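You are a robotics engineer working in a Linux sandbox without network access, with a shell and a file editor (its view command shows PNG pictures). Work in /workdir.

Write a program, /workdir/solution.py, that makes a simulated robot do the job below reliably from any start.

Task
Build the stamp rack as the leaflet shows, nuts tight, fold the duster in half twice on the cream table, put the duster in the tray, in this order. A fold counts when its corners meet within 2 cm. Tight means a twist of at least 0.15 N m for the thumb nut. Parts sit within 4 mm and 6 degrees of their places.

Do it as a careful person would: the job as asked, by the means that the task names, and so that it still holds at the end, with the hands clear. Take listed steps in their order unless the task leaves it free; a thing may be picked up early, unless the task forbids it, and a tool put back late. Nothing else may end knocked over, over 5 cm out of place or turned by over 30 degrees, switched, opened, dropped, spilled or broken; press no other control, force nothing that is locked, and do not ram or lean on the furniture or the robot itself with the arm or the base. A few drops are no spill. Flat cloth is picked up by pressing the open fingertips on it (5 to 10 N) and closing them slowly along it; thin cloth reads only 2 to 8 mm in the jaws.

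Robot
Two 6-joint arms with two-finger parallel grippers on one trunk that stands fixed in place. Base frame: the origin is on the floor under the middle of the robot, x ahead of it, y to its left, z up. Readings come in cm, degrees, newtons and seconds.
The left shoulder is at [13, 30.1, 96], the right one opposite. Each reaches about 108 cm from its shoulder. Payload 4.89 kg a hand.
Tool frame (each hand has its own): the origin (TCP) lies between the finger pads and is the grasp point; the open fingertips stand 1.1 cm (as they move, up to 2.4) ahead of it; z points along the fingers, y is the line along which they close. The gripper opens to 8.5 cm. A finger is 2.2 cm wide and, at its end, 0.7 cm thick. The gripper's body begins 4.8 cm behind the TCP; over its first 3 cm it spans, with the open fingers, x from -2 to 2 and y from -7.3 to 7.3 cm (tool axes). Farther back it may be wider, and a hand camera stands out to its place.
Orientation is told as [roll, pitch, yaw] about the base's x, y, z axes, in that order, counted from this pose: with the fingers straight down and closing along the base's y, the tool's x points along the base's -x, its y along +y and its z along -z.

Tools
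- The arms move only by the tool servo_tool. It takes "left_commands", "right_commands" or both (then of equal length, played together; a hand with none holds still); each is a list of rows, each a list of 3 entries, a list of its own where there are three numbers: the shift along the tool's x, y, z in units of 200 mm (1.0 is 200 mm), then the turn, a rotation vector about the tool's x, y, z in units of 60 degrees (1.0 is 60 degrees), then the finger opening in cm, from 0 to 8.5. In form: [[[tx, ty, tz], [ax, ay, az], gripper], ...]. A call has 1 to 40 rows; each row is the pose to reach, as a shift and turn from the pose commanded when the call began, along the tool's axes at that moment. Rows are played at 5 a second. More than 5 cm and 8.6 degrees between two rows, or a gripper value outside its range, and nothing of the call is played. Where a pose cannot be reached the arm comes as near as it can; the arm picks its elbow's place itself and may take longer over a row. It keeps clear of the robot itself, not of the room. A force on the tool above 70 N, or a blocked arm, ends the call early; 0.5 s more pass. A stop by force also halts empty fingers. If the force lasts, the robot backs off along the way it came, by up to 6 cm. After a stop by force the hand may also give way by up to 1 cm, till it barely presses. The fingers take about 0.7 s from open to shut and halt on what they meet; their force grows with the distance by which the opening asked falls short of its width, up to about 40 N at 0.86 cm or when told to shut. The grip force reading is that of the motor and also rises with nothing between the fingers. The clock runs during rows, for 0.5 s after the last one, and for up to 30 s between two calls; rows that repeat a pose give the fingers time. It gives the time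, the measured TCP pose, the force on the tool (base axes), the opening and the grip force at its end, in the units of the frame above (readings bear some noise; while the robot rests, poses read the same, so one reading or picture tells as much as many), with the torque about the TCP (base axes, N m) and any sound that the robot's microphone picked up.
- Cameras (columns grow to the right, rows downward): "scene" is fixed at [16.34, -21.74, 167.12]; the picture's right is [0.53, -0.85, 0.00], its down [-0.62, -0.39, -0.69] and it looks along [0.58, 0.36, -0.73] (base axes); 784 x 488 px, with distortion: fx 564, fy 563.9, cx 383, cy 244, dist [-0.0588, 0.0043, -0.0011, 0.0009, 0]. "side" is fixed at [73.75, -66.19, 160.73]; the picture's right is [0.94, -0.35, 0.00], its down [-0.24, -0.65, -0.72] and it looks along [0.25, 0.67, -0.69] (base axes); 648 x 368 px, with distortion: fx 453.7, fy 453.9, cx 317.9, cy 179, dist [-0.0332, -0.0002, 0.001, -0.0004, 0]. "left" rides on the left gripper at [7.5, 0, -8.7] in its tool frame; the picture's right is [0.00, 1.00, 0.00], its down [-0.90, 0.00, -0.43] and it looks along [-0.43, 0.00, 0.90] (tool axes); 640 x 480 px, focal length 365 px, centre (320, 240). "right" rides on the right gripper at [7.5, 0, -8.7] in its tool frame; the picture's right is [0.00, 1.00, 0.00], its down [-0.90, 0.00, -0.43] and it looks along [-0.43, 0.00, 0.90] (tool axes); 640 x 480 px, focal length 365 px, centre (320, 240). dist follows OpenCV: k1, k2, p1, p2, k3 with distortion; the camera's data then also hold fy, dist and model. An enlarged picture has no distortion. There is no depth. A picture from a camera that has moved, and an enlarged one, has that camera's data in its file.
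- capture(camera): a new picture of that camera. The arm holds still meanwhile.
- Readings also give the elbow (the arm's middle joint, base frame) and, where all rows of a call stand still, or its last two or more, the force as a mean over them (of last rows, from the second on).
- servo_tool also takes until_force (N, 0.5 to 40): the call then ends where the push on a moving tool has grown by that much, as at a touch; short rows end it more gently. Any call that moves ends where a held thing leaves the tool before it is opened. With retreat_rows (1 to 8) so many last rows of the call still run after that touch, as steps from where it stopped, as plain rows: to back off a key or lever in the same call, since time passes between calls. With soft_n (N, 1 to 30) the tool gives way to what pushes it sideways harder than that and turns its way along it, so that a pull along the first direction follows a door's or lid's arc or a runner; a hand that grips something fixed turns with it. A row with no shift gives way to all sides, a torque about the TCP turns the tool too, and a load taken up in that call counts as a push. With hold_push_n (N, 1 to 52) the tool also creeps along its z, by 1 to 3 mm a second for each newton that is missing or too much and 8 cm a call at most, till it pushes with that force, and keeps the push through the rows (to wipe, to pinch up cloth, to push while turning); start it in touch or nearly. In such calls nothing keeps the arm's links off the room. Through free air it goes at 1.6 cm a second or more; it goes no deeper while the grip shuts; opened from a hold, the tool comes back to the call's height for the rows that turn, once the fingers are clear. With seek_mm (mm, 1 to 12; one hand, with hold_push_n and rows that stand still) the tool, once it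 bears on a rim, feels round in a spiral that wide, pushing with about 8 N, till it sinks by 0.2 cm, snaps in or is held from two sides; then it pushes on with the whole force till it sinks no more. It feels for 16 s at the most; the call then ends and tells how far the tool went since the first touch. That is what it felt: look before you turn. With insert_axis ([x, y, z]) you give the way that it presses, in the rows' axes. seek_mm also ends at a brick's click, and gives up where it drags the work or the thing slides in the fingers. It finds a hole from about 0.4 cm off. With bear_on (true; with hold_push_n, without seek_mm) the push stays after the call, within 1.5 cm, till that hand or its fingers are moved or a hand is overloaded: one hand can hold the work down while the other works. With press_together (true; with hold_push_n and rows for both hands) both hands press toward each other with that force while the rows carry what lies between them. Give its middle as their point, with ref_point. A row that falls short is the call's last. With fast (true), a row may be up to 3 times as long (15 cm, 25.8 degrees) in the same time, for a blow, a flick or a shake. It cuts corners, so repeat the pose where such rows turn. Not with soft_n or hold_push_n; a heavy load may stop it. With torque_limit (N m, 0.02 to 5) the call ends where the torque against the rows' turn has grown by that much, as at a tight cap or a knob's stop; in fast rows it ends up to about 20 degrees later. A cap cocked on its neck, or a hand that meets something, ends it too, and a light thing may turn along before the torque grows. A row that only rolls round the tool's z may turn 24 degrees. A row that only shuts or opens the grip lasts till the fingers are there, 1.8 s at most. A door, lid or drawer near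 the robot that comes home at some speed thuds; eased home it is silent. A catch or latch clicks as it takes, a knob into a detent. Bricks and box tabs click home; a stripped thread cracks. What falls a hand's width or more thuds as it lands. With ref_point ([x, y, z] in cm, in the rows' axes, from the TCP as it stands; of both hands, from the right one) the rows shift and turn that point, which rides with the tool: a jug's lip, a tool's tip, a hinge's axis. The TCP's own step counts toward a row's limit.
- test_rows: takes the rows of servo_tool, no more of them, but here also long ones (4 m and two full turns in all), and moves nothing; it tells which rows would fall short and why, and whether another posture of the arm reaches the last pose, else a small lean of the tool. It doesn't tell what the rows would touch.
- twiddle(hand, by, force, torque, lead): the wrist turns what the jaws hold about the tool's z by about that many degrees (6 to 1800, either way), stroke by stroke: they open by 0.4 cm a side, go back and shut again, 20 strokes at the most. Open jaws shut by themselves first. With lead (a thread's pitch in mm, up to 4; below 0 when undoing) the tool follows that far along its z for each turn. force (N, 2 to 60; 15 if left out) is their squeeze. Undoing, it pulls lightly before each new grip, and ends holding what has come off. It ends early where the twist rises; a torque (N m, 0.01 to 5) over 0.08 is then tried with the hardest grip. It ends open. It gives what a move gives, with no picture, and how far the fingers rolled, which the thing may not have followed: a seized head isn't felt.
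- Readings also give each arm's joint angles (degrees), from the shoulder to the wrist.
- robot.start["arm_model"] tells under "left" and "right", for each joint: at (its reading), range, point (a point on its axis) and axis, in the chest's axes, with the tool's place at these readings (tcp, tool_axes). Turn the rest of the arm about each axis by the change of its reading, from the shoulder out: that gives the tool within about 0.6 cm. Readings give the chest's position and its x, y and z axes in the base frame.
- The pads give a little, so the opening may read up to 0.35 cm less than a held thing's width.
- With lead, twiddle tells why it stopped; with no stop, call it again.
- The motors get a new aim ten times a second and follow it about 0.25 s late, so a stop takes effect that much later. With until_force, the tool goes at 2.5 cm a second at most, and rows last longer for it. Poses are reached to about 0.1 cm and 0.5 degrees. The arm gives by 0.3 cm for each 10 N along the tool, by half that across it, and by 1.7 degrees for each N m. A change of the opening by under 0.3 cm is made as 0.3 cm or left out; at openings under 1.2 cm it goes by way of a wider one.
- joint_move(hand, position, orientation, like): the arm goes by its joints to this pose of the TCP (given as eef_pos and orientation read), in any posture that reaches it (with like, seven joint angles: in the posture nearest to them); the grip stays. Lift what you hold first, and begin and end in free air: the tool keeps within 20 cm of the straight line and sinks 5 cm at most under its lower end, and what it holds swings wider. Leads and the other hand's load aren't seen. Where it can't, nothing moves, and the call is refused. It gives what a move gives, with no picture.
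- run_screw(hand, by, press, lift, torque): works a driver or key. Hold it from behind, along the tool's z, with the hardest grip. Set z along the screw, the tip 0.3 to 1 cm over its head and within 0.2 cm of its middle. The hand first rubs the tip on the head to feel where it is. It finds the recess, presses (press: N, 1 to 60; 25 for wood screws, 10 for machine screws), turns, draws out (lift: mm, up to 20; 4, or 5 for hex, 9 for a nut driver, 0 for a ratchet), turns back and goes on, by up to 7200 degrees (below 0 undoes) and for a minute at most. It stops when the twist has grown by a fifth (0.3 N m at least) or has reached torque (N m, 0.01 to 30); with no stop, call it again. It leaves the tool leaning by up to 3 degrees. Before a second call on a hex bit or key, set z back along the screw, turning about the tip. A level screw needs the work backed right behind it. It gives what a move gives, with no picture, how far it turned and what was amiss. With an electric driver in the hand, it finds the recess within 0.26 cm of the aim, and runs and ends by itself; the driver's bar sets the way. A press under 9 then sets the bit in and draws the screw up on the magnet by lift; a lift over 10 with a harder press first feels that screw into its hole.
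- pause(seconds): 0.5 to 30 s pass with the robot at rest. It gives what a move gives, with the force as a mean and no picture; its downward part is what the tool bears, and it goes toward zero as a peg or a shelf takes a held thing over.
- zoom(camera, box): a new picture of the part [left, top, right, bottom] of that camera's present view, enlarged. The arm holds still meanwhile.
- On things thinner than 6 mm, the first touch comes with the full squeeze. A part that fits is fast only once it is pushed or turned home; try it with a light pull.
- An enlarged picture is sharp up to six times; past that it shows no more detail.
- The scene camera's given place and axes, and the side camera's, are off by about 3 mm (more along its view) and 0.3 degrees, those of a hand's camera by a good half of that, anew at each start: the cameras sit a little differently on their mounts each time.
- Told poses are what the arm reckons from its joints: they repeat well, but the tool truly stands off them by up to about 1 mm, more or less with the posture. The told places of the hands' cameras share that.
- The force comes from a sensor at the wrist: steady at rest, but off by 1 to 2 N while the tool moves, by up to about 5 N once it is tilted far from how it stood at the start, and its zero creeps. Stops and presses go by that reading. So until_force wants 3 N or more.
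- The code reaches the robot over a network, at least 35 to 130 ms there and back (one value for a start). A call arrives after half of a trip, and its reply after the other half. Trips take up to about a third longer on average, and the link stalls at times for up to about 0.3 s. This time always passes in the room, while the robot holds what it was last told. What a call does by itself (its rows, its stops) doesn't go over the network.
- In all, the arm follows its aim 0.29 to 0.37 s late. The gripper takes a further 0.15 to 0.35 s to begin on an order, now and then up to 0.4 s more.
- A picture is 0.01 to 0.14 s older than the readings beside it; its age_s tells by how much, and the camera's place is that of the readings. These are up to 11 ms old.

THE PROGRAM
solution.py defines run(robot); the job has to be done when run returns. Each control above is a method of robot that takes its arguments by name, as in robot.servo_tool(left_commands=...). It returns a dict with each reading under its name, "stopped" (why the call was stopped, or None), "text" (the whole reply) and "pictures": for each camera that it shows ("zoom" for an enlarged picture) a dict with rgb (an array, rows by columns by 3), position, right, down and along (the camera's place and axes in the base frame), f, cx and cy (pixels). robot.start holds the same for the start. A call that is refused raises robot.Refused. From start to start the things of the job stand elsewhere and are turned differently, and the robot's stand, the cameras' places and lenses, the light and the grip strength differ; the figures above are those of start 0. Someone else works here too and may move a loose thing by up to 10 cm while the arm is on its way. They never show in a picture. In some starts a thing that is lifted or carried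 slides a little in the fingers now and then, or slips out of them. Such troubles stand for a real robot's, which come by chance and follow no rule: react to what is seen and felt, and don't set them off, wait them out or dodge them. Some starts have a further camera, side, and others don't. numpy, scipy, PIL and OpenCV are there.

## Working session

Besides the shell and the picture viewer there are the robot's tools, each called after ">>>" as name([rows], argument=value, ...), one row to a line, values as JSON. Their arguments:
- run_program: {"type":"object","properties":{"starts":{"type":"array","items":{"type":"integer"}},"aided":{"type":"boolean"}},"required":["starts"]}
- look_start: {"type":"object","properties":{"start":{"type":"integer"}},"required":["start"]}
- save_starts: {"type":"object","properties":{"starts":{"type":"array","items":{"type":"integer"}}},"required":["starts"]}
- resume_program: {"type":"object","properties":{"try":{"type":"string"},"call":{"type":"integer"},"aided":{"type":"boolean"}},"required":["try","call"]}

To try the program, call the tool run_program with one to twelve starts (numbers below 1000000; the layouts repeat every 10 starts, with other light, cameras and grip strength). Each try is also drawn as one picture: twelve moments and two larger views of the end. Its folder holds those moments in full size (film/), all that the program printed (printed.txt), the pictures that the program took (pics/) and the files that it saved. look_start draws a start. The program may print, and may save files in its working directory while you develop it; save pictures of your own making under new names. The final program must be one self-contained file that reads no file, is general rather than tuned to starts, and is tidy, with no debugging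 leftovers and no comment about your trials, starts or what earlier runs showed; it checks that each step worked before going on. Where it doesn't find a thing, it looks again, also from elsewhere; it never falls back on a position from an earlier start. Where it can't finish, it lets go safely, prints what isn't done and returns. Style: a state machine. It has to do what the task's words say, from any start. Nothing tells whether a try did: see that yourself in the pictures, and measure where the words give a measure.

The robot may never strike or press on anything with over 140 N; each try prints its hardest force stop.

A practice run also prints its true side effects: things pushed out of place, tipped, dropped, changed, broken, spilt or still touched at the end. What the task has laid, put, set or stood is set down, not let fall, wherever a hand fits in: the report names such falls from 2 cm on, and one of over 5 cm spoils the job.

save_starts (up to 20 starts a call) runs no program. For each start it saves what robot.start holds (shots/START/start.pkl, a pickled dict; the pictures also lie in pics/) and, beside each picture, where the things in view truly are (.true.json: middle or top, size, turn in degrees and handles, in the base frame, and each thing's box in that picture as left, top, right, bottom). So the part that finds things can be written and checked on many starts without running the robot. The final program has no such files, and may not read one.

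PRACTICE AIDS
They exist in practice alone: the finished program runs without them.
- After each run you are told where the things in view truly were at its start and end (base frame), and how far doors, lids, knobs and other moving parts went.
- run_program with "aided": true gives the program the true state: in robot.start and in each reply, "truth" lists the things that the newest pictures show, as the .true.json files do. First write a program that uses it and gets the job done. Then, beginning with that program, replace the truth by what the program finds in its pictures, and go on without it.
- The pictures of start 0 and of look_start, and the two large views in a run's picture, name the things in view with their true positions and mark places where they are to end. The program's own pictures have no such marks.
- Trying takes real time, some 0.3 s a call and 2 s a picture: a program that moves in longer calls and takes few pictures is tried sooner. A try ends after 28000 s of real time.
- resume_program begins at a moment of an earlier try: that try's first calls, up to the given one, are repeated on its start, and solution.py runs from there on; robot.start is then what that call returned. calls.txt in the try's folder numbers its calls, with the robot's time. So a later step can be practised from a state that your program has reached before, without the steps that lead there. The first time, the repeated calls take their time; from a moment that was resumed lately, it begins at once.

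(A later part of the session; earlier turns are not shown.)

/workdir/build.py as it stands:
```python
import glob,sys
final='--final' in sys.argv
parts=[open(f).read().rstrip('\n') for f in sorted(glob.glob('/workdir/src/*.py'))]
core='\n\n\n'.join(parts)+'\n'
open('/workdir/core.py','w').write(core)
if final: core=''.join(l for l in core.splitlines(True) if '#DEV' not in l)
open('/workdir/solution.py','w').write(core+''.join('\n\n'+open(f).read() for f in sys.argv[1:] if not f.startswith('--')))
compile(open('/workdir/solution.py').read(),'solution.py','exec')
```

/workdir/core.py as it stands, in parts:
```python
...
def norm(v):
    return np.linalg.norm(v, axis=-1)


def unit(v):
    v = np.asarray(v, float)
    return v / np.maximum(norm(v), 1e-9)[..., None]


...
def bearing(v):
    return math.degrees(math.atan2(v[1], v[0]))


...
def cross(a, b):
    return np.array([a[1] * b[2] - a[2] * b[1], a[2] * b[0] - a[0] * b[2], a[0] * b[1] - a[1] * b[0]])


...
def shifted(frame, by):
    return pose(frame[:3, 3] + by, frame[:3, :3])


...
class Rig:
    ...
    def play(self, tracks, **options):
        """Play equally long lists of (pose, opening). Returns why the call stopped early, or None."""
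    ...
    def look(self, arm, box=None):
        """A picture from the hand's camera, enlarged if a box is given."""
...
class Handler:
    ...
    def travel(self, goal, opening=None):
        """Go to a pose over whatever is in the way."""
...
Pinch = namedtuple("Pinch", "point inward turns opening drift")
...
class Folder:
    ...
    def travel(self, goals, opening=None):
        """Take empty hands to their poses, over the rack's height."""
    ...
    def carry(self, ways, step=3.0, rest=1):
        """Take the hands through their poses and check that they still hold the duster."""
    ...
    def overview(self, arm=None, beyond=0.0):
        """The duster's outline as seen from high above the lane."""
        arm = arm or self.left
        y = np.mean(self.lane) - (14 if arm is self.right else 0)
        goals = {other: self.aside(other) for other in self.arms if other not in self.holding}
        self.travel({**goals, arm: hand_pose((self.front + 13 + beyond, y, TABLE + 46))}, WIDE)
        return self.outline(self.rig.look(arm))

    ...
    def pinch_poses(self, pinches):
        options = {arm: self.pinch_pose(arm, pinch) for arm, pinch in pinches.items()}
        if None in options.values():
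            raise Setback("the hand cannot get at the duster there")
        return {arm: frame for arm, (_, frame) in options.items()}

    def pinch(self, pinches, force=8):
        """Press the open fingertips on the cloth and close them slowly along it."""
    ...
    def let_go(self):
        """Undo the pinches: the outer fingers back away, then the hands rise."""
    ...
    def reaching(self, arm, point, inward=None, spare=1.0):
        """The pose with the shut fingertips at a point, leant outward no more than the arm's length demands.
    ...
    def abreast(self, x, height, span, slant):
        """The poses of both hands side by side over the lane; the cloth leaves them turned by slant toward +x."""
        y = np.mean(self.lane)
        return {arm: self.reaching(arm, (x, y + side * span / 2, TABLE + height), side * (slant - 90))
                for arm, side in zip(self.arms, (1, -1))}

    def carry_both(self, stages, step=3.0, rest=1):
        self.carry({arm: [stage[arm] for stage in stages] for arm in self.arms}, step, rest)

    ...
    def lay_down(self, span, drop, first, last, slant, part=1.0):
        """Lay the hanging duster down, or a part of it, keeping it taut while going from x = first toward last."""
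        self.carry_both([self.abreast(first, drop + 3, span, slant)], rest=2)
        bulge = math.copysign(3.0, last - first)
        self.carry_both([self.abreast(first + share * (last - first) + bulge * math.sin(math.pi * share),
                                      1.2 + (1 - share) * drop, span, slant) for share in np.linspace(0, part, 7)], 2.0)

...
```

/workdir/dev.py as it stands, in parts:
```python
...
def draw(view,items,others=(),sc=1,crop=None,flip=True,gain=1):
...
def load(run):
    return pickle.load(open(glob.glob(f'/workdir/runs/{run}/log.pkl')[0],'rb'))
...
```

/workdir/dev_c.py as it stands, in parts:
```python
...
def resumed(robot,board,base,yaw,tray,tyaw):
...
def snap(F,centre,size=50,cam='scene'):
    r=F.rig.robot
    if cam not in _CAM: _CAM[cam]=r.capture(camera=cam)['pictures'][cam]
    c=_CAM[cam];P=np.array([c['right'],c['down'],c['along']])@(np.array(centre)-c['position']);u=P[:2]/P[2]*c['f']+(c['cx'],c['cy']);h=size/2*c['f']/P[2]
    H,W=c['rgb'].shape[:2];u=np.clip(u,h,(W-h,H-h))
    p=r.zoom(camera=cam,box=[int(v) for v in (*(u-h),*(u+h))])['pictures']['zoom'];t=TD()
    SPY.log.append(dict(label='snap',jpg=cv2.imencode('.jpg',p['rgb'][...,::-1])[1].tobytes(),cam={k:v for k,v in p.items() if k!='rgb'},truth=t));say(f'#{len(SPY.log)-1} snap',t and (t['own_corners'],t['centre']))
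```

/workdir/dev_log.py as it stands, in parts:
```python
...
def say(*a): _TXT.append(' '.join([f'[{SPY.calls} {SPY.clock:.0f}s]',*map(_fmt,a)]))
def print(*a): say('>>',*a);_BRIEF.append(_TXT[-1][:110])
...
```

```bash
cd /workdir && export PYTHONPATH=$PYTHONPATH:/workdir && rm tmp/a.png; cat runs/021_start50/log.txt | grep -v "carry $" | cut -c1-250; python3 cs.py -5 021_50:every
```

```text
[2 160s] #0 area 525 31.9x23.7 ([[85.1, 41.7, 75.8], [83.3, 9.7, 74.6], [75.4, 8.9, 74.1], [61.6, 39.9, 74.1]], 0.63)
[4 164s] #1 area 216 20.8x17.8 ([[85.1, 41.7, 75.8], [83.3, 9.7, 74.6], [75.4, 8.9, 74.1], [61.6, 39.9, 74.1]], 0.63)
[5 164s] #2 area 184 18.2x17.2 ([[85.1, 41.7, 75.8], [83.3, 9.7, 74.6], [75.4, 8.9, 74.1], [61.6, 39.9, 74.1]], 0.63)
[8 172s] pinched left 0.23 [-2.   1.4  9.8] [64.61 37.35 76.53] right 0.19 [ 0.4 -2.6  7.1] [75.71 12.73 76.54]
[9 173s] carry left 0.23 [-0.5  0.2 -0.5] right 0.11 [-0.2 -0.4 -0.3] 
[10 176s] carry left 0.23 [-1.  -0.1 -0.4] right 0.11 [-0.5 -0.1 -1.3] 
[11 178s] carry left 0.23 [-0.5  0.3  0. ] right 0.11 [-0.5  0.3 -1.2] 
[12 179s] carry left 0.23 [-0.8 -0.1  0.2] right 0.11 [0.1 0.1 0.1] 
[13 180s] carry left 0.23 [-0.6 -0.6 -0.6] right 0.11 [0.  0.  0.2] 
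[14 182s] carry left 0.23 [-0.2 -0.4 -0.3] right 0.11 [-0.3  0.9 -0.7] 
[15 183s] carry left 0.23 [-0.4  0.5 -0.3] right 0.11 [-0.1  0.3 -0.3] 
[17 189s] carry left 0.23 [-0.6 -0.1  0.1] right 0.11 [0.6 0.8 0.1] 
[18 194s] carry left 0.23 [-1.  -1.1  0. ] right 0.11 [-0.2  0.3 -0.8] 
[19 197s] carry left 0.23 [-0.2  0.5  0. ] right 0.11 [ 0.8 -0.2 -0.1] 
[20 197s] #3 area 195 19.5x13.5 ([[64.8, 44.1, 74.2], [64.9, 8.8, 74.4], [70.8, 10.2, 81.8], [71.4, 42.0, 81.4]], 0.54)
[21 197s] #4 area 206 19.4x14.0 ([[64.8, 44.1, 74.2], [64.9, 8.8, 74.4], [70.8, 10.2, 81.8], [71.4, 42.0, 81.4]], 0.54)
[21 197s] free Tip(point=array([64.91, 43.72, 74.2 ]), inward=array([ 0.69, -0.73,  0.  ]), angle=np.float64(93.09300698662871), sharpness=np.float64(84.98964638054167)) Tip(point=array([65.24,  8.9 , 74.2 ]), inward=array([0.71, 0.7 , 0.  ]), angle=
[22 200s] carry left 0.23 [-0.7 -0.5 -0.3] right 0.11 [ 0.1 -0.2  0.4] 
[23 200s] #5 - ([[64.8, 44.1, 74.2], [64.9, 8.8, 74.3], [67.4, 9.4, 75.4], [67.0, 42.0, 74.9]], 0.53)
[24 200s] #6 - ([[64.8, 44.1, 74.2], [64.9, 8.8, 74.3], [67.4, 9.4, 75.4], [67.0, 42.0, 74.9]], 0.53)
[27 204s] #7 - ([[64.7, 44.1, 74.2], [64.9, 8.8, 74.4], [66.3, 9.1, 75.1], [66.2, 42.8, 74.3]], 0.53)
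[28 204s] #8 - ([[64.7, 44.1, 74.2], [64.9, 8.8, 74.4], [66.3, 9.1, 75.1], [66.2, 42.8, 74.3]], 0.53)
[30 208s] #9 area 423 35.7x12.2 ([[64.7, 44.1, 74.2], [64.9, 8.8, 74.4], [66.3, 9.1, 75.1], [66.2, 42.8, 74.3]], 0.53)
[30 208s] >> END real 139 pics 10
```

View /workdir/tmp/a.png

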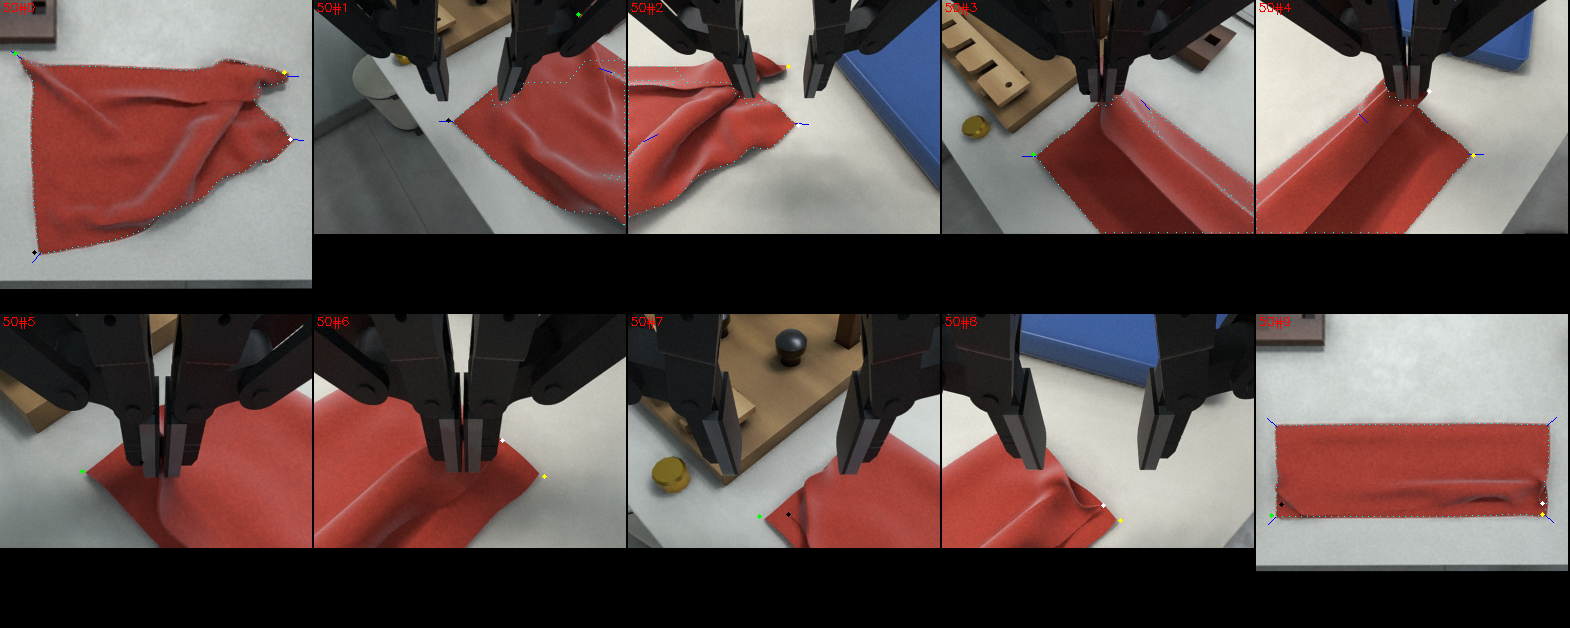

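```bash
cd /workdir && export PYTHONPATH=$PYTHONPATH:/workdir && python3 - <<'EOF'
from dev import *
for s in range(50,58):
    L=load(f'013_start{s}');r=[];D=np.zeros((4,4))
    for e in L:
        t=e['truth']
        if not t: continue
        c=np.array(t['own_corners']);D=np.maximum(D,norm(c[:,None]-c))
        if e['label']=='cloth' and e['outline'] is not None and e['views'][0]['eye'][2]>110: r.append(cv2.contourArea(e['outline'][:,:2].astype(np.float32))/t['lies_open'])
    print(s,np.round(np.median(r)),'long',D[0,1].round(1),D[2,3].round(1),'short',D[1,2].round(1),D[0,3].round(1),'diag',D[0,2].round(1),D[1,3].round(1))
print(load('013_start54')[21]['truth'])
EOF
cat > dev_e2.py <<'EOF'
def hand(F,arms):
    for a in arms: F.draw(F.rig.look(a,(120,180,520,480)),None)
def main(robot):
    F=resumed(robot,(74.29,59.7),(90.52,47.73),0,(81.85,-10.04),-65.7);L,R=F.arms;f=F.front
    A={L:np.array([86.3,44.4,74.2]),R:np.array([85.6,9.5,74.2])};u=unit(A[L]-A[R]);v=cross(u,Z)
    P={a:Pinch(A[a]-12.1*v-s*1.8*u,-s*u,(0,180),5.,0.) for a,s in((L,1),(R,-1))}
    F.travel({a:shifted(fr,5*Z) for a,fr in F.pinch_poses(P).items()},5.);F.pinch(P);hand(F,F.arms)
    F.carry_both([F.abreast(f+15,16,31.,0)]);snap(F,(f+15,25,82),40)
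    F.lay_down(31.,9.5,f+2,f+16,0);snap(F,(f+15,25,76),40);F.let_go();o=F.overview()
    u=o.frame[:3,1];c=o.frame[:3,3];v=o.frame[:3,0]
    P={L:Pinch(c,v,(0,),5.,0.)};F.travel({L:shifted(F.pinch_poses(P)[L],5*Z)},5.);F.pinch(P);hand(F,[L])
    for h in (10,20): F.carry({L:[F.reaching(L,c+h*Z,bearing(v))]},1.5,3);snap(F,c+8*Z,30)
    F.carry({L:[F.reaching(L,c+20*Z-10*u,bearing(v))]},1.5,3)
    W=[F.reaching(L,c+(-10+s*22+3*math.sin(math.pi*s))*u+(1+(1-s)*16)*Z,bearing(v)) for s in np.linspace(0,1,7)]
    F.carry({L:W[:3]},2);snap(F,c+8*Z,30);F.carry({L:W[3:]},2);snap(F,c+3*Z,30);F.let_go();F.overview()
EOF
python3 build.py dev_log.py dev_c.py dev_e2.py
```

```text
50 811.0 long 33.0 34.9 short 23.3 21.6 diag 31.2 39.6
51 811.0 long 32.1 29.4 short 15.7 21.7 diag 35.5 27.5
52 818.0 long 15.8 20.7 short 17.1 21.1 diag 29.5 25.4
53 806.0 long 27.1 30.3 short 21.1 18.6 diag 37.5 22.4
54 813.0 long 34.3 33.5 short 23.9 23.5 diag 34.7 39.7
55 798.0 long 12.4 10.1 short 14.5 11.5 diag 17.8 15.7
56 826.0 long 21.0 25.8 short 18.1 22.3 diag 19.9 28.3
57 819.0 long 29.9 31.6 short 20.4 22.7 diag 30.8 34.5
{'name': 'duster', 'centre': [72.6, 15.9, 74.6], 'corners': [[65.2, 35.9, 75.4], [66.0, -3.8, 75.5], [85.4, 8.2, 74.2], [85.2, 23.0, 74.4]], 'top_z': 76.5, 'own_corners': [[85.4, 8.2, 74.2], [65.2, 35.9, 75.4], [85.2, 23.0, 74.4], [66.0, -3.8, 75.5]], 'lies_open': 0.56}
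```

>>> resume_program(try="019_start50", call=94, aided=true)

```text
start 50: the program ran to its end; ended at 274 s after 36 calls; force stops 0; side effects: none; picture: runs/022_start50/film.png
truly, at the start (base frame, cm): stamp rack base middle [90.7, 48.0, 75.1], turned -90.0 degrees; small ink pad middle [90.5, 68.0, 74.8], turned -90.0 degrees; rack post middle [81.5, 69.0, 80.0], turned -90.0 degrees; rack post middle [81.5, 51.0, 80.0], turned -90.0 degrees; slotted bar middle [67.5, 60.0, 76.9], turned -90.0 degrees; round stamp middle [80.5, 60.0, 78.5], turned -90.0 degrees; round stamp middle [73.7, 43.9, 76.9], turned -76.0 degrees; round stamp middle [80.5, 64.6, 78.5], turned -90.0 degrees; thumb nut middle [83.6, 73.4, 74.7], turned -115.0 degrees; thumb nut middle [62.2, 51.2, 74.7], turned -169.0 degrees; stamp knob middle [87.6, 62.7, 75.1], turned -34.0 degrees; stamp knob middle [74.0, 60.0, 76.7], turned 90.0 degrees; stamp knob middle [76.1, 52.8, 76.7], turned -120.0 degrees; duster middle [82.4, 24.0, 75.9], its own corners [[76.5, 17.2, 74.1], [73.1, 26.1, 75.0], [86.7, 27.1, 74.1], [90.4, 15.4, 74.1]], 32% lying open; cream table top [98.5, 29.0, 74.0], turned -90.0 degrees; duster tray top [82.2, -10.0, 74.4], turned -65.0 degrees
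truly, at the end (base frame, cm): stamp rack base middle [90.7, 48.0, 75.1], turned -90.0 degrees; small ink pad middle [90.5, 68.0, 74.8], turned -90.0 degrees; rack post middle [81.5, 69.0, 80.0], turned -90.0 degrees; rack post middle [81.5, 51.0, 80.0], turned -90.0 degrees; slotted bar middle [67.5, 60.0, 76.9], turned -90.0 degrees; round stamp middle [80.5, 60.0, 78.5], turned -90.0 degrees; round stamp middle [76.2, 83.7, 76.9], turned -179.0 degrees; round stamp middle [80.5, 64.6, 78.5], turned -90.0 degrees; thumb nut middle [83.6, 73.4, 74.7], turned -115.0 degrees; thumb nut middle [62.2, 51.2, 74.7], turned -169.0 degrees; stamp knob middle [87.6, 62.7, 75.1], turned -34.0 degrees; stamp knob middle [74.0, 60.0, 76.7], turned 90.0 degrees; stamp knob middle [76.1, 52.8, 76.7], turned -120.0 degrees; duster middle [70.4, 30.8, 74.8], its own corners [[67.9, 19.8, 74.2], [66.5, 22.3, 75.5], [64.8, 23.1, 75.9], [66.2, 26.3, 75.1]], 27% lying open; cream table top [98.5, 29.0, 74.0], turned -90.0 degrees; duster tray top [82.2, -10.0, 74.4], turned -65.0 degrees
[36 274s] >> END real 256 pics 12
```

```bash
cd /workdir && export PYTHONPATH=$PYTHONPATH:/workdir && rm tmp/a.png; cat runs/022_start50/log.txt | grep -v "carry $" | cut -c1-150; python3 cs.py -4 022_50:every
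```

```text
[4 215s] pinched left 0.27 [ 0.  -0.7  9.8] [74.28 42.83 76.57] right 0.27 [-1.3 -0.6  9.2] [73.65 11.57 76.54]
[5 216s] carry left 0.27 [-0.3  0.9 -0.7] right 0.27 [ 0.1 -1.1 -1.1] 
[6 216s] #0 - ([[84.6, 44.8, 74.5], [83.9, 9.2, 74.1], [63.7, 9.6, 74.3], [64.7, 43.6, 74.1]], 0.86)
[7 216s] #1 - ([[84.6, 44.8, 74.5], [83.9, 9.2, 74.1], [63.7, 9.6, 74.3], [64.7, 43.6, 74.1]], 0.86)
[8 218s] carry left 0.27 [ 0.2  0.3 -0.1] right 0.27 [-0.3  0.1 -0.5] 
[10 218s] #2 snap ([[76.3, 44.0, 79.3], [74.5, 8.5, 79.3], [73.9, 8.6, 79.5], [74.5, 42.7, 80.1]], [74.4, 25.9, 84.3])
[11 221s] carry left 0.27 [ 0.2  0.1 -0.9] right 0.27 [ 0.4  0.  -0.3] 
[12 224s] carry left 0.27 [-0.5 -0.1  0.9] right 0.27 [ 0.   0.3 -0.3] 
[13 224s] #3 snap ([[65.9, 44.3, 74.1], [65.3, 8.6, 74.2], [65.0, 8.6, 74.4], [65.5, 43.1, 74.3]], [70.2, 26.0, 74.4])
[17 234s] #4 area 428 36.0x12.8 ([[65.8, 44.3, 74.1], [65.2, 8.6, 74.1], [64.9, 8.6, 74.4], [65.4, 43.1, 74.2]], 0.5)
[21 250s] pinched left 0.27 [-0.5 -0.3  8.3] [70.06 25.69 76.61]
[22 252s] carry left 0.27 [-0.7  0.2 -0.3] 
[23 252s] #5 - ([[65.8, 42.7, 74.1], [65.2, 11.1, 74.3], [64.8, 11.3, 74.4], [65.3, 41.4, 74.3]], 0.44)
[24 254s] carry left 0.27 [ 0.1  0.3 -0.8] 
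[25 254s] #6 snap ([[65.7, 37.6, 74.1], [64.5, 17.0, 74.1], [64.1, 17.2, 74.3], [65.2, 36.2, 74.2]], [70.3, 26.2, 78.3])
[26 257s] carry left 0.27 [-0.2  0.4 -0.9] 
[27 257s] #7 snap ([[67.9, 27.0, 75.2], [66.9, 26.0, 78.2], [64.8, 24.9, 79.3], [66.7, 26.4, 78.3]], [70.5, 25.8, 86.5])
[28 260s] carry left 0.27 [ 0.   0.9 -0.8] 
[29 263s] carry left 0.27 [-0.3 -0.1  0.5] 
[30 263s] #8 snap ([[67.4, 19.2, 74.1], [66.8, 16.2, 74.6], [64.9, 17.3, 74.1], [66.3, 20.3, 75.8]], [70.8, 22.5, 79.5])
[31 266s] carry left 0.27 [-0.9  0.1  2. ] 
[32 266s] #9 snap ([[67.9, 19.9, 74.2], [66.5, 22.5, 75.6], [64.8, 23.3, 76.0], [66.2, 26.4, 75.0]], [70.5, 30.7, 74.8])
[36 274s] #10 area 225 20.5x13.2 ([[67.9, 19.8, 74.2], [66.5, 22.3, 75.5], [64.8, 23.1, 75.9], [66.2, 26.3, 75.1]], 0.27)
[36 274s] >> END real 256 pics 12
```

View /workdir/tmp/a.png

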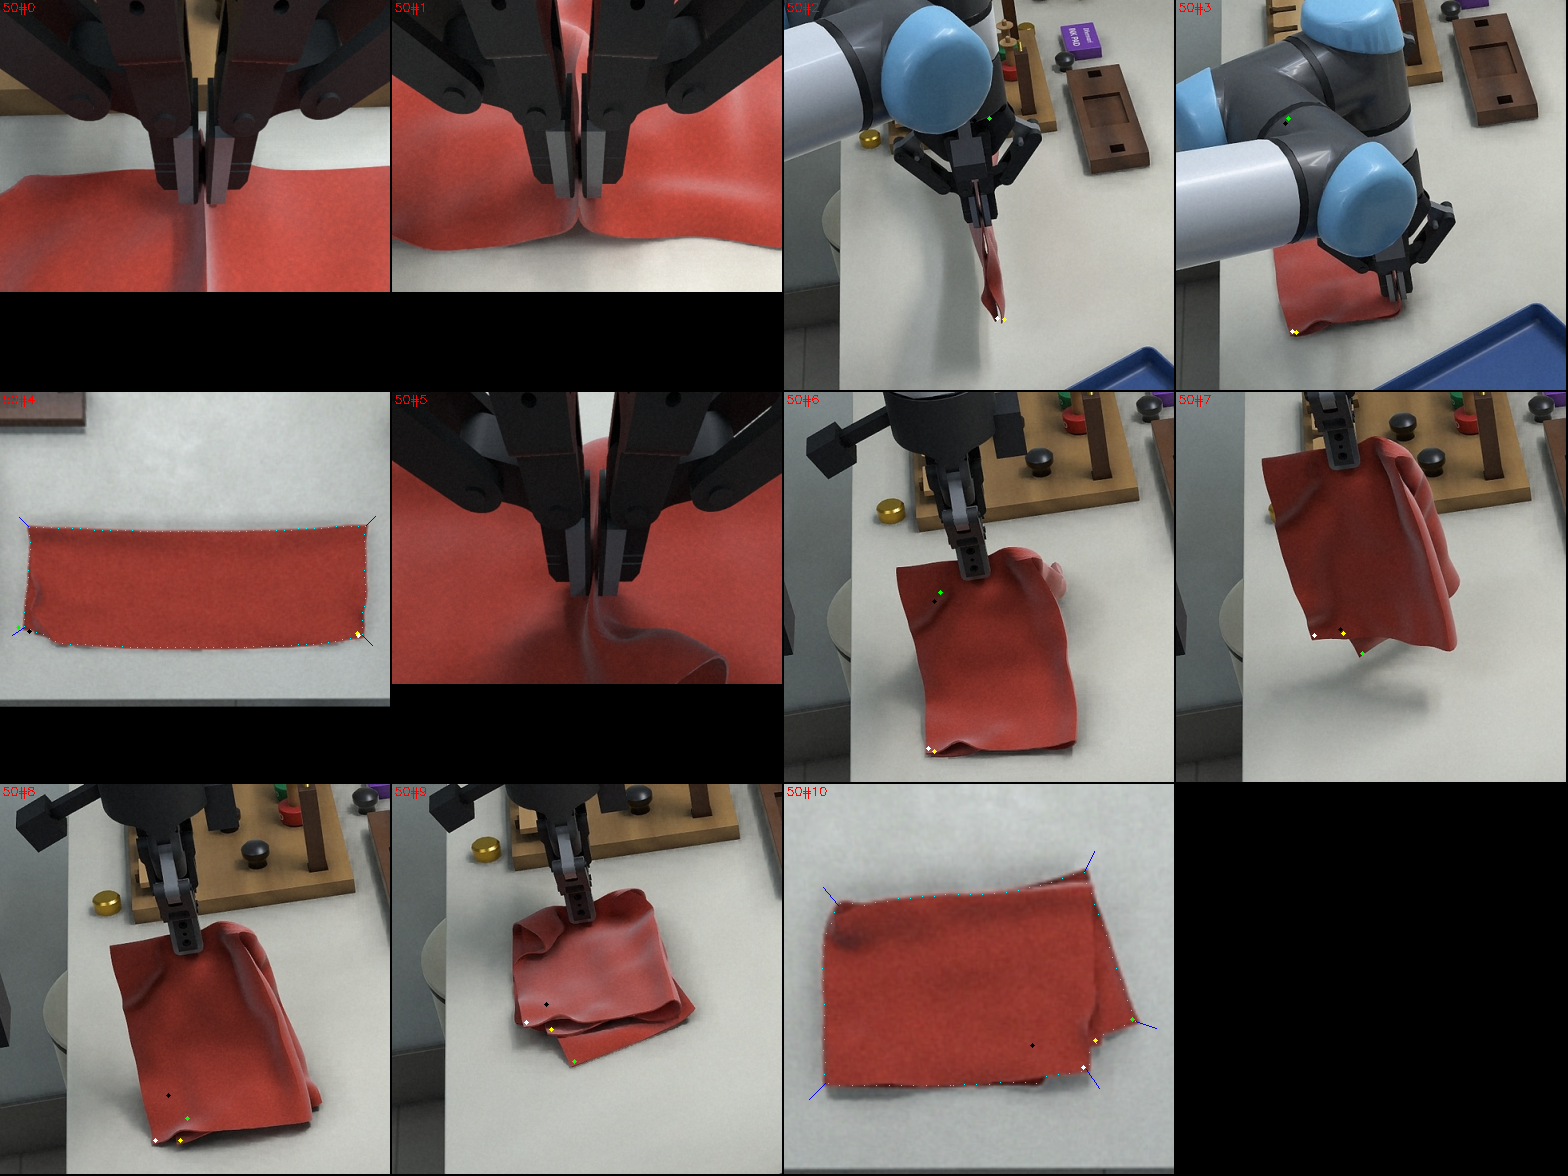

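```bash
cd /workdir && export PYTHONPATH=$PYTHONPATH:/workdir
cat > dev_e2.py <<'EOF'
V=1
def main(robot):
    F=resumed(robot,(74.29,59.7),(90.52,47.73),0,(81.85,-10.04),-65.7);L,R=F.arms;f=F.front
    u=unit(np.array([.6,35.7,0]));v=cross(u,Z);c=np.array([70.8,26.4,74.2])
    if V==4: c=c+3*v
    op=8. if V==1 else 5.
    P={L:Pinch(c,v,(0,),op,0.)};F.travel({L:shifted(F.pinch_poses(P)[L],5*Z)},op);F.pinch(P,18 if V==3 else 8)
    if V==2:
        a=L.aim;F.carry({L:[shifted(a,1.5*Z)]});snap(F,c+3*Z,20)
        F.rig.play({L:[(shifted(a,z*Z),g) for z,g in((1.5,3.),(1.5,3.),(1,3.),(0,3.),(-1,3.),(-1.5,3.),(-1.5,3.),(-1.5,2.),(-1.5,1.),(-1.5,0.))]});say('again',L.opening)
        F.carry({L:[a]})
    snap(F,c+3*Z,20)
    F.carry({L:[F.reaching(L,c+20*Z,bearing(v)),F.reaching(L,c+20*Z-10*u,bearing(v))]},2,3);snap(F,c+10*Z-10*u,28)
    W=[F.reaching(L,c+(-10+s*22+3*math.sin(math.pi*s))*u+(1.3+(1-s)*15)*Z,bearing(v)) for s in np.linspace(0,1,7)]
    F.carry({L:W},2);F.let_go();F.overview()
EOF
python3 build.py dev_log.py dev_c.py dev_e2.py
```

```text
(no output)
```

>>> resume_program(try="022_start50", call=111, aided=true)

```text
start 50: the program ran to its end; ended at 257 s after 11 calls; force stops 0; side effects: duster is still touched; picture: runs/023_start50/film.png
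truly, at the start (base frame, cm): stamp rack base middle [90.7, 48.0, 75.1], turned -90.0 degrees; small ink pad middle [90.5, 68.0, 74.8], turned -90.0 degrees; rack post middle [81.5, 69.0, 80.0], turned -90.0 degrees; rack post middle [81.5, 51.0, 80.0], turned -90.0 degrees; slotted bar middle [67.5, 60.0, 76.9], turned -90.0 degrees; round stamp middle [80.5, 60.0, 78.5], turned -90.0 degrees; round stamp middle [73.7, 43.9, 76.9], turned -76.0 degrees; round stamp middle [80.5, 64.6, 78.5], turned -90.0 degrees; thumb nut middle [83.6, 73.4, 74.7], turned -115.0 degrees; thumb nut middle [62.2, 51.2, 74.7], turned -169.0 degrees; stamp knob middle [87.6, 62.7, 75.1], turned -34.0 degrees; stamp knob middle [74.0, 60.0, 76.7], turned 90.0 degrees; stamp knob middle [76.1, 52.8, 76.7], turned -120.0 degrees; duster middle [82.4, 24.0, 75.9], its own corners [[76.5, 17.2, 74.1], [73.1, 26.1, 75.0], [86.7, 27.1, 74.1], [90.4, 15.4, 74.1]], 32% lying open; cream table top [98.5, 29.0, 74.0], turned -90.0 degrees; duster tray top [82.2, -10.0, 74.4], turned -65.0 degrees
truly, at the end (base frame, cm): stamp rack base middle [90.7, 48.0, 75.1], turned -90.0 degrees; small ink pad middle [90.5, 68.0, 74.8], turned -90.0 degrees; rack post middle [81.5, 69.0, 80.0], turned -90.0 degrees; rack post middle [81.5, 51.0, 80.0], turned -90.0 degrees; slotted bar middle [67.5, 60.0, 76.9], turned -90.0 degrees; round stamp middle [80.5, 60.0, 78.5], turned -90.0 degrees; round stamp middle [76.2, 83.7, 76.9], turned -179.0 degrees; round stamp middle [80.5, 64.6, 78.5], turned -90.0 degrees; thumb nut middle [83.6, 73.4, 74.7], turned -115.0 degrees; thumb nut middle [62.2, 51.2, 74.7], turned -169.0 degrees; stamp knob middle [87.6, 62.7, 75.1], turned -34.0 degrees; stamp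 knob middle [74.0, 60.0, 76.7], turned 90.0 degrees; stamp knob middle [76.1, 52.8, 76.7], turned -120.0 degrees; duster middle [72.2, 30.9, 75.0], its own corners [[79.6, 21.0, 74.9], [78.4, 19.1, 75.6], [62.4, 25.2, 74.1], [63.2, 27.5, 75.0]], 32% lying open; cream table top [98.5, 29.0, 74.0], turned -90.0 degrees; duster tray top [82.2, -10.0, 74.4], turned -65.0 degrees
view()
                     ~~~~~~~~^^
  File "solution.py", line 2182, in let_go
    self.rig.play(tracks)
    ~~~~~~~~~~~~~^^^^^^^^
  File "solution.py", line 503, in play
    stopped = self.servo(commands, **options)
  File "solution.py", line 488, in servo
    raise Setback(f"a move was refused: {refusal}") from refusal
<run_path>.Setback: a move was refused: 8.8 is not a number from 0 to 8.5

[10 257s] >> END real 77 pics 3
```

```bash
cd /workdir && sed -i '1s/.*/V=2/' dev_e2.py && python3 build.py dev_log.py dev_c.py dev_e2.py
```

```text
(no output)
```

>>> resume_program(try="022_start50", call=111, aided=true)

```text
start 50: the program ran to its end; ended at 281 s after 18 calls; force stops 0; side effects: none; picture: runs/024_start50/film.png
truly, at the start (base frame, cm): stamp rack base middle [90.7, 48.0, 75.1], turned -90.0 degrees; small ink pad middle [90.5, 68.0, 74.8], turned -90.0 degrees; rack post middle [81.5, 69.0, 80.0], turned -90.0 degrees; rack post middle [81.5, 51.0, 80.0], turned -90.0 degrees; slotted bar middle [67.5, 60.0, 76.9], turned -90.0 degrees; round stamp middle [80.5, 60.0, 78.5], turned -90.0 degrees; round stamp middle [73.7, 43.9, 76.9], turned -76.0 degrees; round stamp middle [80.5, 64.6, 78.5], turned -90.0 degrees; thumb nut middle [83.6, 73.4, 74.7], turned -115.0 degrees; thumb nut middle [62.2, 51.2, 74.7], turned -169.0 degrees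; stamp knob middle [87.6, 62.7, 75.1], turned -34.0 degrees; stamp knob middle [74.0, 60.0, 76.7], turned 90.0 degrees; stamp knob middle [76.1, 52.8, 76.7], turned -120.0 degrees; duster middle [82.4, 24.0, 75.9], its own corners [[76.5, 17.2, 74.1], [73.1, 26.1, 75.0], [86.7, 27.1, 74.1], [90.4, 15.4, 74.1]], 32% lying open; cream table top [98.5, 29.0, 74.0], turned -90.0 degrees; duster tray top [82.2, -10.0, 74.4], turned -65.0 degrees
truly, at the end (base frame, cm): stamp rack base middle [90.7, 48.0, 75.1], turned -90.0 degrees; small ink pad middle [90.5, 68.0, 74.8], turned -90.0 degrees; rack post middle [81.5, 69.0, 80.0], turned -90.0 degrees; rack post middle [81.5, 51.0, 80.0], turned -90.0 degrees; slotted bar middle [67.5, 60.0, 76.9], turned -90.0 degrees; round stamp middle [80.5, 60.0, 78.5], turned -90.0 degrees; round stamp middle [76.2, 83.7, 76.9], turned -179.0 degrees; round stamp middle [80.5, 64.6, 78.5], turned -90.0 degrees; thumb nut middle [83.6, 73.4, 74.7], turned -115.0 degrees; thumb nut middle [62.2, 51.2, 74.7], turned -169.0 degrees; stamp knob middle [87.6, 62.7, 75.1], turned -34.0 degrees; stamp knob middle [74.0, 60.0, 76.7], turned 90.0 degrees; stamp knob middle [76.1, 52.8, 76.7], turned -120.0 degrees; duster middle [70.4, 32.7, 74.6], its own corners [[65.5, 23.6, 74.3], [65.2, 23.7, 74.5], [64.9, 24.0, 74.5], [64.6, 26.2, 74.1]], 26% lying open; cream table top [98.5, 29.0, 74.0], turned -90.0 degrees; duster tray top [82.2, -10.0, 74.4], turned -65.0 degrees
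[18 281s] >> END real 169 pics 5
```

```bash
cd /workdir && sed -i '1s/.*/V=4/' dev_e2.py && python3 build.py dev_log.py dev_c.py dev_e2.py
```

```text
(no output)
```

>>> resume_program(try="022_start50", call=111, aided=true)

```text
start 50: the program ran to its end; ended at 272 s after 14 calls; force stops 0; side effects: none; picture: runs/025_start50/film.png
truly, at the start (base frame, cm): stamp rack base middle [90.7, 48.0, 75.1], turned -90.0 degrees; small ink pad middle [90.5, 68.0, 74.8], turned -90.0 degrees; rack post middle [81.5, 69.0, 80.0], turned -90.0 degrees; rack post middle [81.5, 51.0, 80.0], turned -90.0 degrees; slotted bar middle [67.5, 60.0, 76.9], turned -90.0 degrees; round stamp middle [80.5, 60.0, 78.5], turned -90.0 degrees; round stamp middle [73.7, 43.9, 76.9], turned -76.0 degrees; round stamp middle [80.5, 64.6, 78.5], turned -90.0 degrees; thumb nut middle [83.6, 73.4, 74.7], turned -115.0 degrees; thumb nut middle [62.2, 51.2, 74.7], turned -169.0 degrees; stamp knob middle [87.6, 62.7, 75.1], turned -34.0 degrees; stamp knob middle [74.0, 60.0, 76.7], turned 90.0 degrees; stamp knob middle [76.1, 52.8, 76.7], turned -120.0 degrees; duster middle [82.4, 24.0, 75.9], its own corners [[76.5, 17.2, 74.1], [73.1, 26.1, 75.0], [86.7, 27.1, 74.1], [90.4, 15.4, 74.1]], 32% lying open; cream table top [98.5, 29.0, 74.0], turned -90.0 degrees; duster tray top [82.2, -10.0, 74.4], turned -65.0 degrees
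truly, at the end (base frame, cm): stamp rack base middle [90.7, 48.0, 75.1], turned -90.0 degrees; small ink pad middle [90.5, 68.0, 74.8], turned -90.0 degrees; rack post middle [81.5, 69.0, 80.0], turned -90.0 degrees; rack post middle [81.5, 51.0, 80.0], turned -90.0 degrees; slotted bar middle [67.5, 60.0, 76.9], turned -90.0 degrees; round stamp middle [80.5, 60.0, 78.5], turned -90.0 degrees; round stamp middle [76.2, 83.7, 76.9], turned -179.0 degrees; round stamp middle [80.5, 64.6, 78.5], turned -90.0 degrees; thumb nut middle [83.6, 73.4, 74.7], turned -115.0 degrees; thumb nut middle [62.2, 51.2, 74.7], turned -169.0 degrees; stamp knob middle [87.6, 62.7, 75.1], turned -34.0 degrees; stamp knob middle [74.0, 60.0, 76.7], turned 90.0 degrees; stamp knob middle [76.1, 52.8, 76.7], turned -120.0 degrees; duster middle [71.6, 31.4, 75.0], its own corners [[68.3, 22.1, 74.1], [67.9, 21.3, 74.5], [67.5, 21.4, 74.5], [66.1, 27.5, 74.1]], 25% lying open; cream table top [98.5, 29.0, 74.0], turned -90.0 degrees; duster tray top [82.2, -10.0, 74.4], turned -65.0 degrees
[14 272s] >> END real 98 pics 4
```

```bash
cd /workdir && export PYTHONPATH=$PYTHONPATH:/workdir && rm tmp/a.png; for r in 023 024 025; do cat runs/${r}_start50/log.txt | grep -v "carry" | cut -c1-150; done; python3 cs.py -4 024_50:every 023_50:every 023_50:2 025_50:every
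```

```text
[4 246s] pinched left 0.99 [0.  0.1 7.9] [70.84 26.31 76.62]
[7 248s] #0 snap ([[65.8, 41.0, 74.1], [65.1, 11.7, 74.2], [64.8, 11.7, 74.4], [65.3, 39.7, 74.2]], [70.2, 25.9, 74.9])
[9 252s] #1 snap ([[76.5, 18.4, 74.6], [75.3, 14.4, 75.1], [64.5, 14.4, 79.7], [64.2, 18.1, 81.6]], [71.0, 16.3, 86.4])
Traceback (most recent call last):
  File "solution.py", line 486, in servo
    self.reply = self.robot.servo_tool(**rows, **options)
                 ~~~~~~~~~~~~~~~~~~~~~^^^^^^^^^^^^^^^^^^^
  File "solution.py", line 2325, in g
    o=f(**k); s.calls+=1; s.clock=o.get('clock',s.clock)
Refused: 8.8 is not a number from 0 to 8.5

The above exception was the direct cause of the following exception:

Traceback (most recent call last):
  File "solution.py", line 2355, in run
    try: main(SPY)
         ~~~~^^^^^
  File "solution.py", line 2420, in main
  File "solution.py", line 2182, in let_go
    self.rig.play(tracks)
    ~~~~~~~~~~~~~^^^^^^^^
  File "solution.py", line 503, in play
    stopped = self.servo(commands, **options)
  File "solution.py", line 488, in servo
    raise Setback(f"a move was refused: {refusal}") from refusal
<run_path>.Setback: a move was refused: 8.8 is not a number from 0 to 8.5

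[10 257s] >> END real 77 pics 3
[4 246s] pinched left 0.99 [0.2 0.2 7.9] [70.85 26.39 76.61]
[8 249s] #0 snap ([[66.1, 42.2, 74.1], [65.2, 10.5, 74.3], [65.0, 10.6, 74.4], [65.5, 40.7, 74.2]], [70.3, 25.8, 75.1])
[9 263s] again 0.34
[11 264s] #1 snap ([[66.3, 41.3, 74.1], [65.1, 11.9, 74.3], [64.8, 12.2, 74.4], [65.6, 39.1, 74.1]], [70.4, 26.0, 75.0])
[13 268s] #2 snap ([[65.5, 17.7, 78.6], [65.3, 16.0, 79.2], [64.5, 15.6, 79.9], [65.3, 17.9, 81.2]], [70.1, 16.6, 88.0])
[18 281s] #3 area 223 18.6x12.5 ([[65.5, 23.6, 74.3], [65.2, 23.7, 74.5], [64.9, 24.0, 74.5], [64.6, 26.2, 74.1]], 0.26)
[18 281s] >> END real 169 pics 5
[4 252s] pinched left 0.42 [-0.1 -0.4  8. ] [73.84 26.34 76.61]
[7 254s] #0 snap ([[67.7, 43.2, 74.1], [66.4, 10.0, 74.2], [66.1, 10.1, 74.4], [67.1, 41.6, 74.3]], [71.1, 26.0, 74.8])
[9 259s] #1 snap ([[68.4, 18.4, 76.4], [68.0, 16.3, 76.9], [67.1, 15.4, 77.6], [67.0, 19.5, 79.5]], [71.4, 16.7, 86.4])
[14 272s] #2 area 217 19.0x12.6 ([[68.3, 22.1, 74.1], [67.9, 21.3, 74.5], [67.5, 21.4, 74.5], [66.1, 27.5, 74.1]], 0.25)
[14 272s] >> END real 98 pics 4Traceback (most recent call last):
  File "/workdir/cs.py", line 38, in <module>
    ims+=[tile(L[n],f"{r.split('_')[1]}#{n}") for n in ns]
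               ~^^^
IndexError: list index out of range
```

View /workdir/tmp/a.png

```text
The path /workdir/tmp/a.png does not exist. Please provide a valid path.
```

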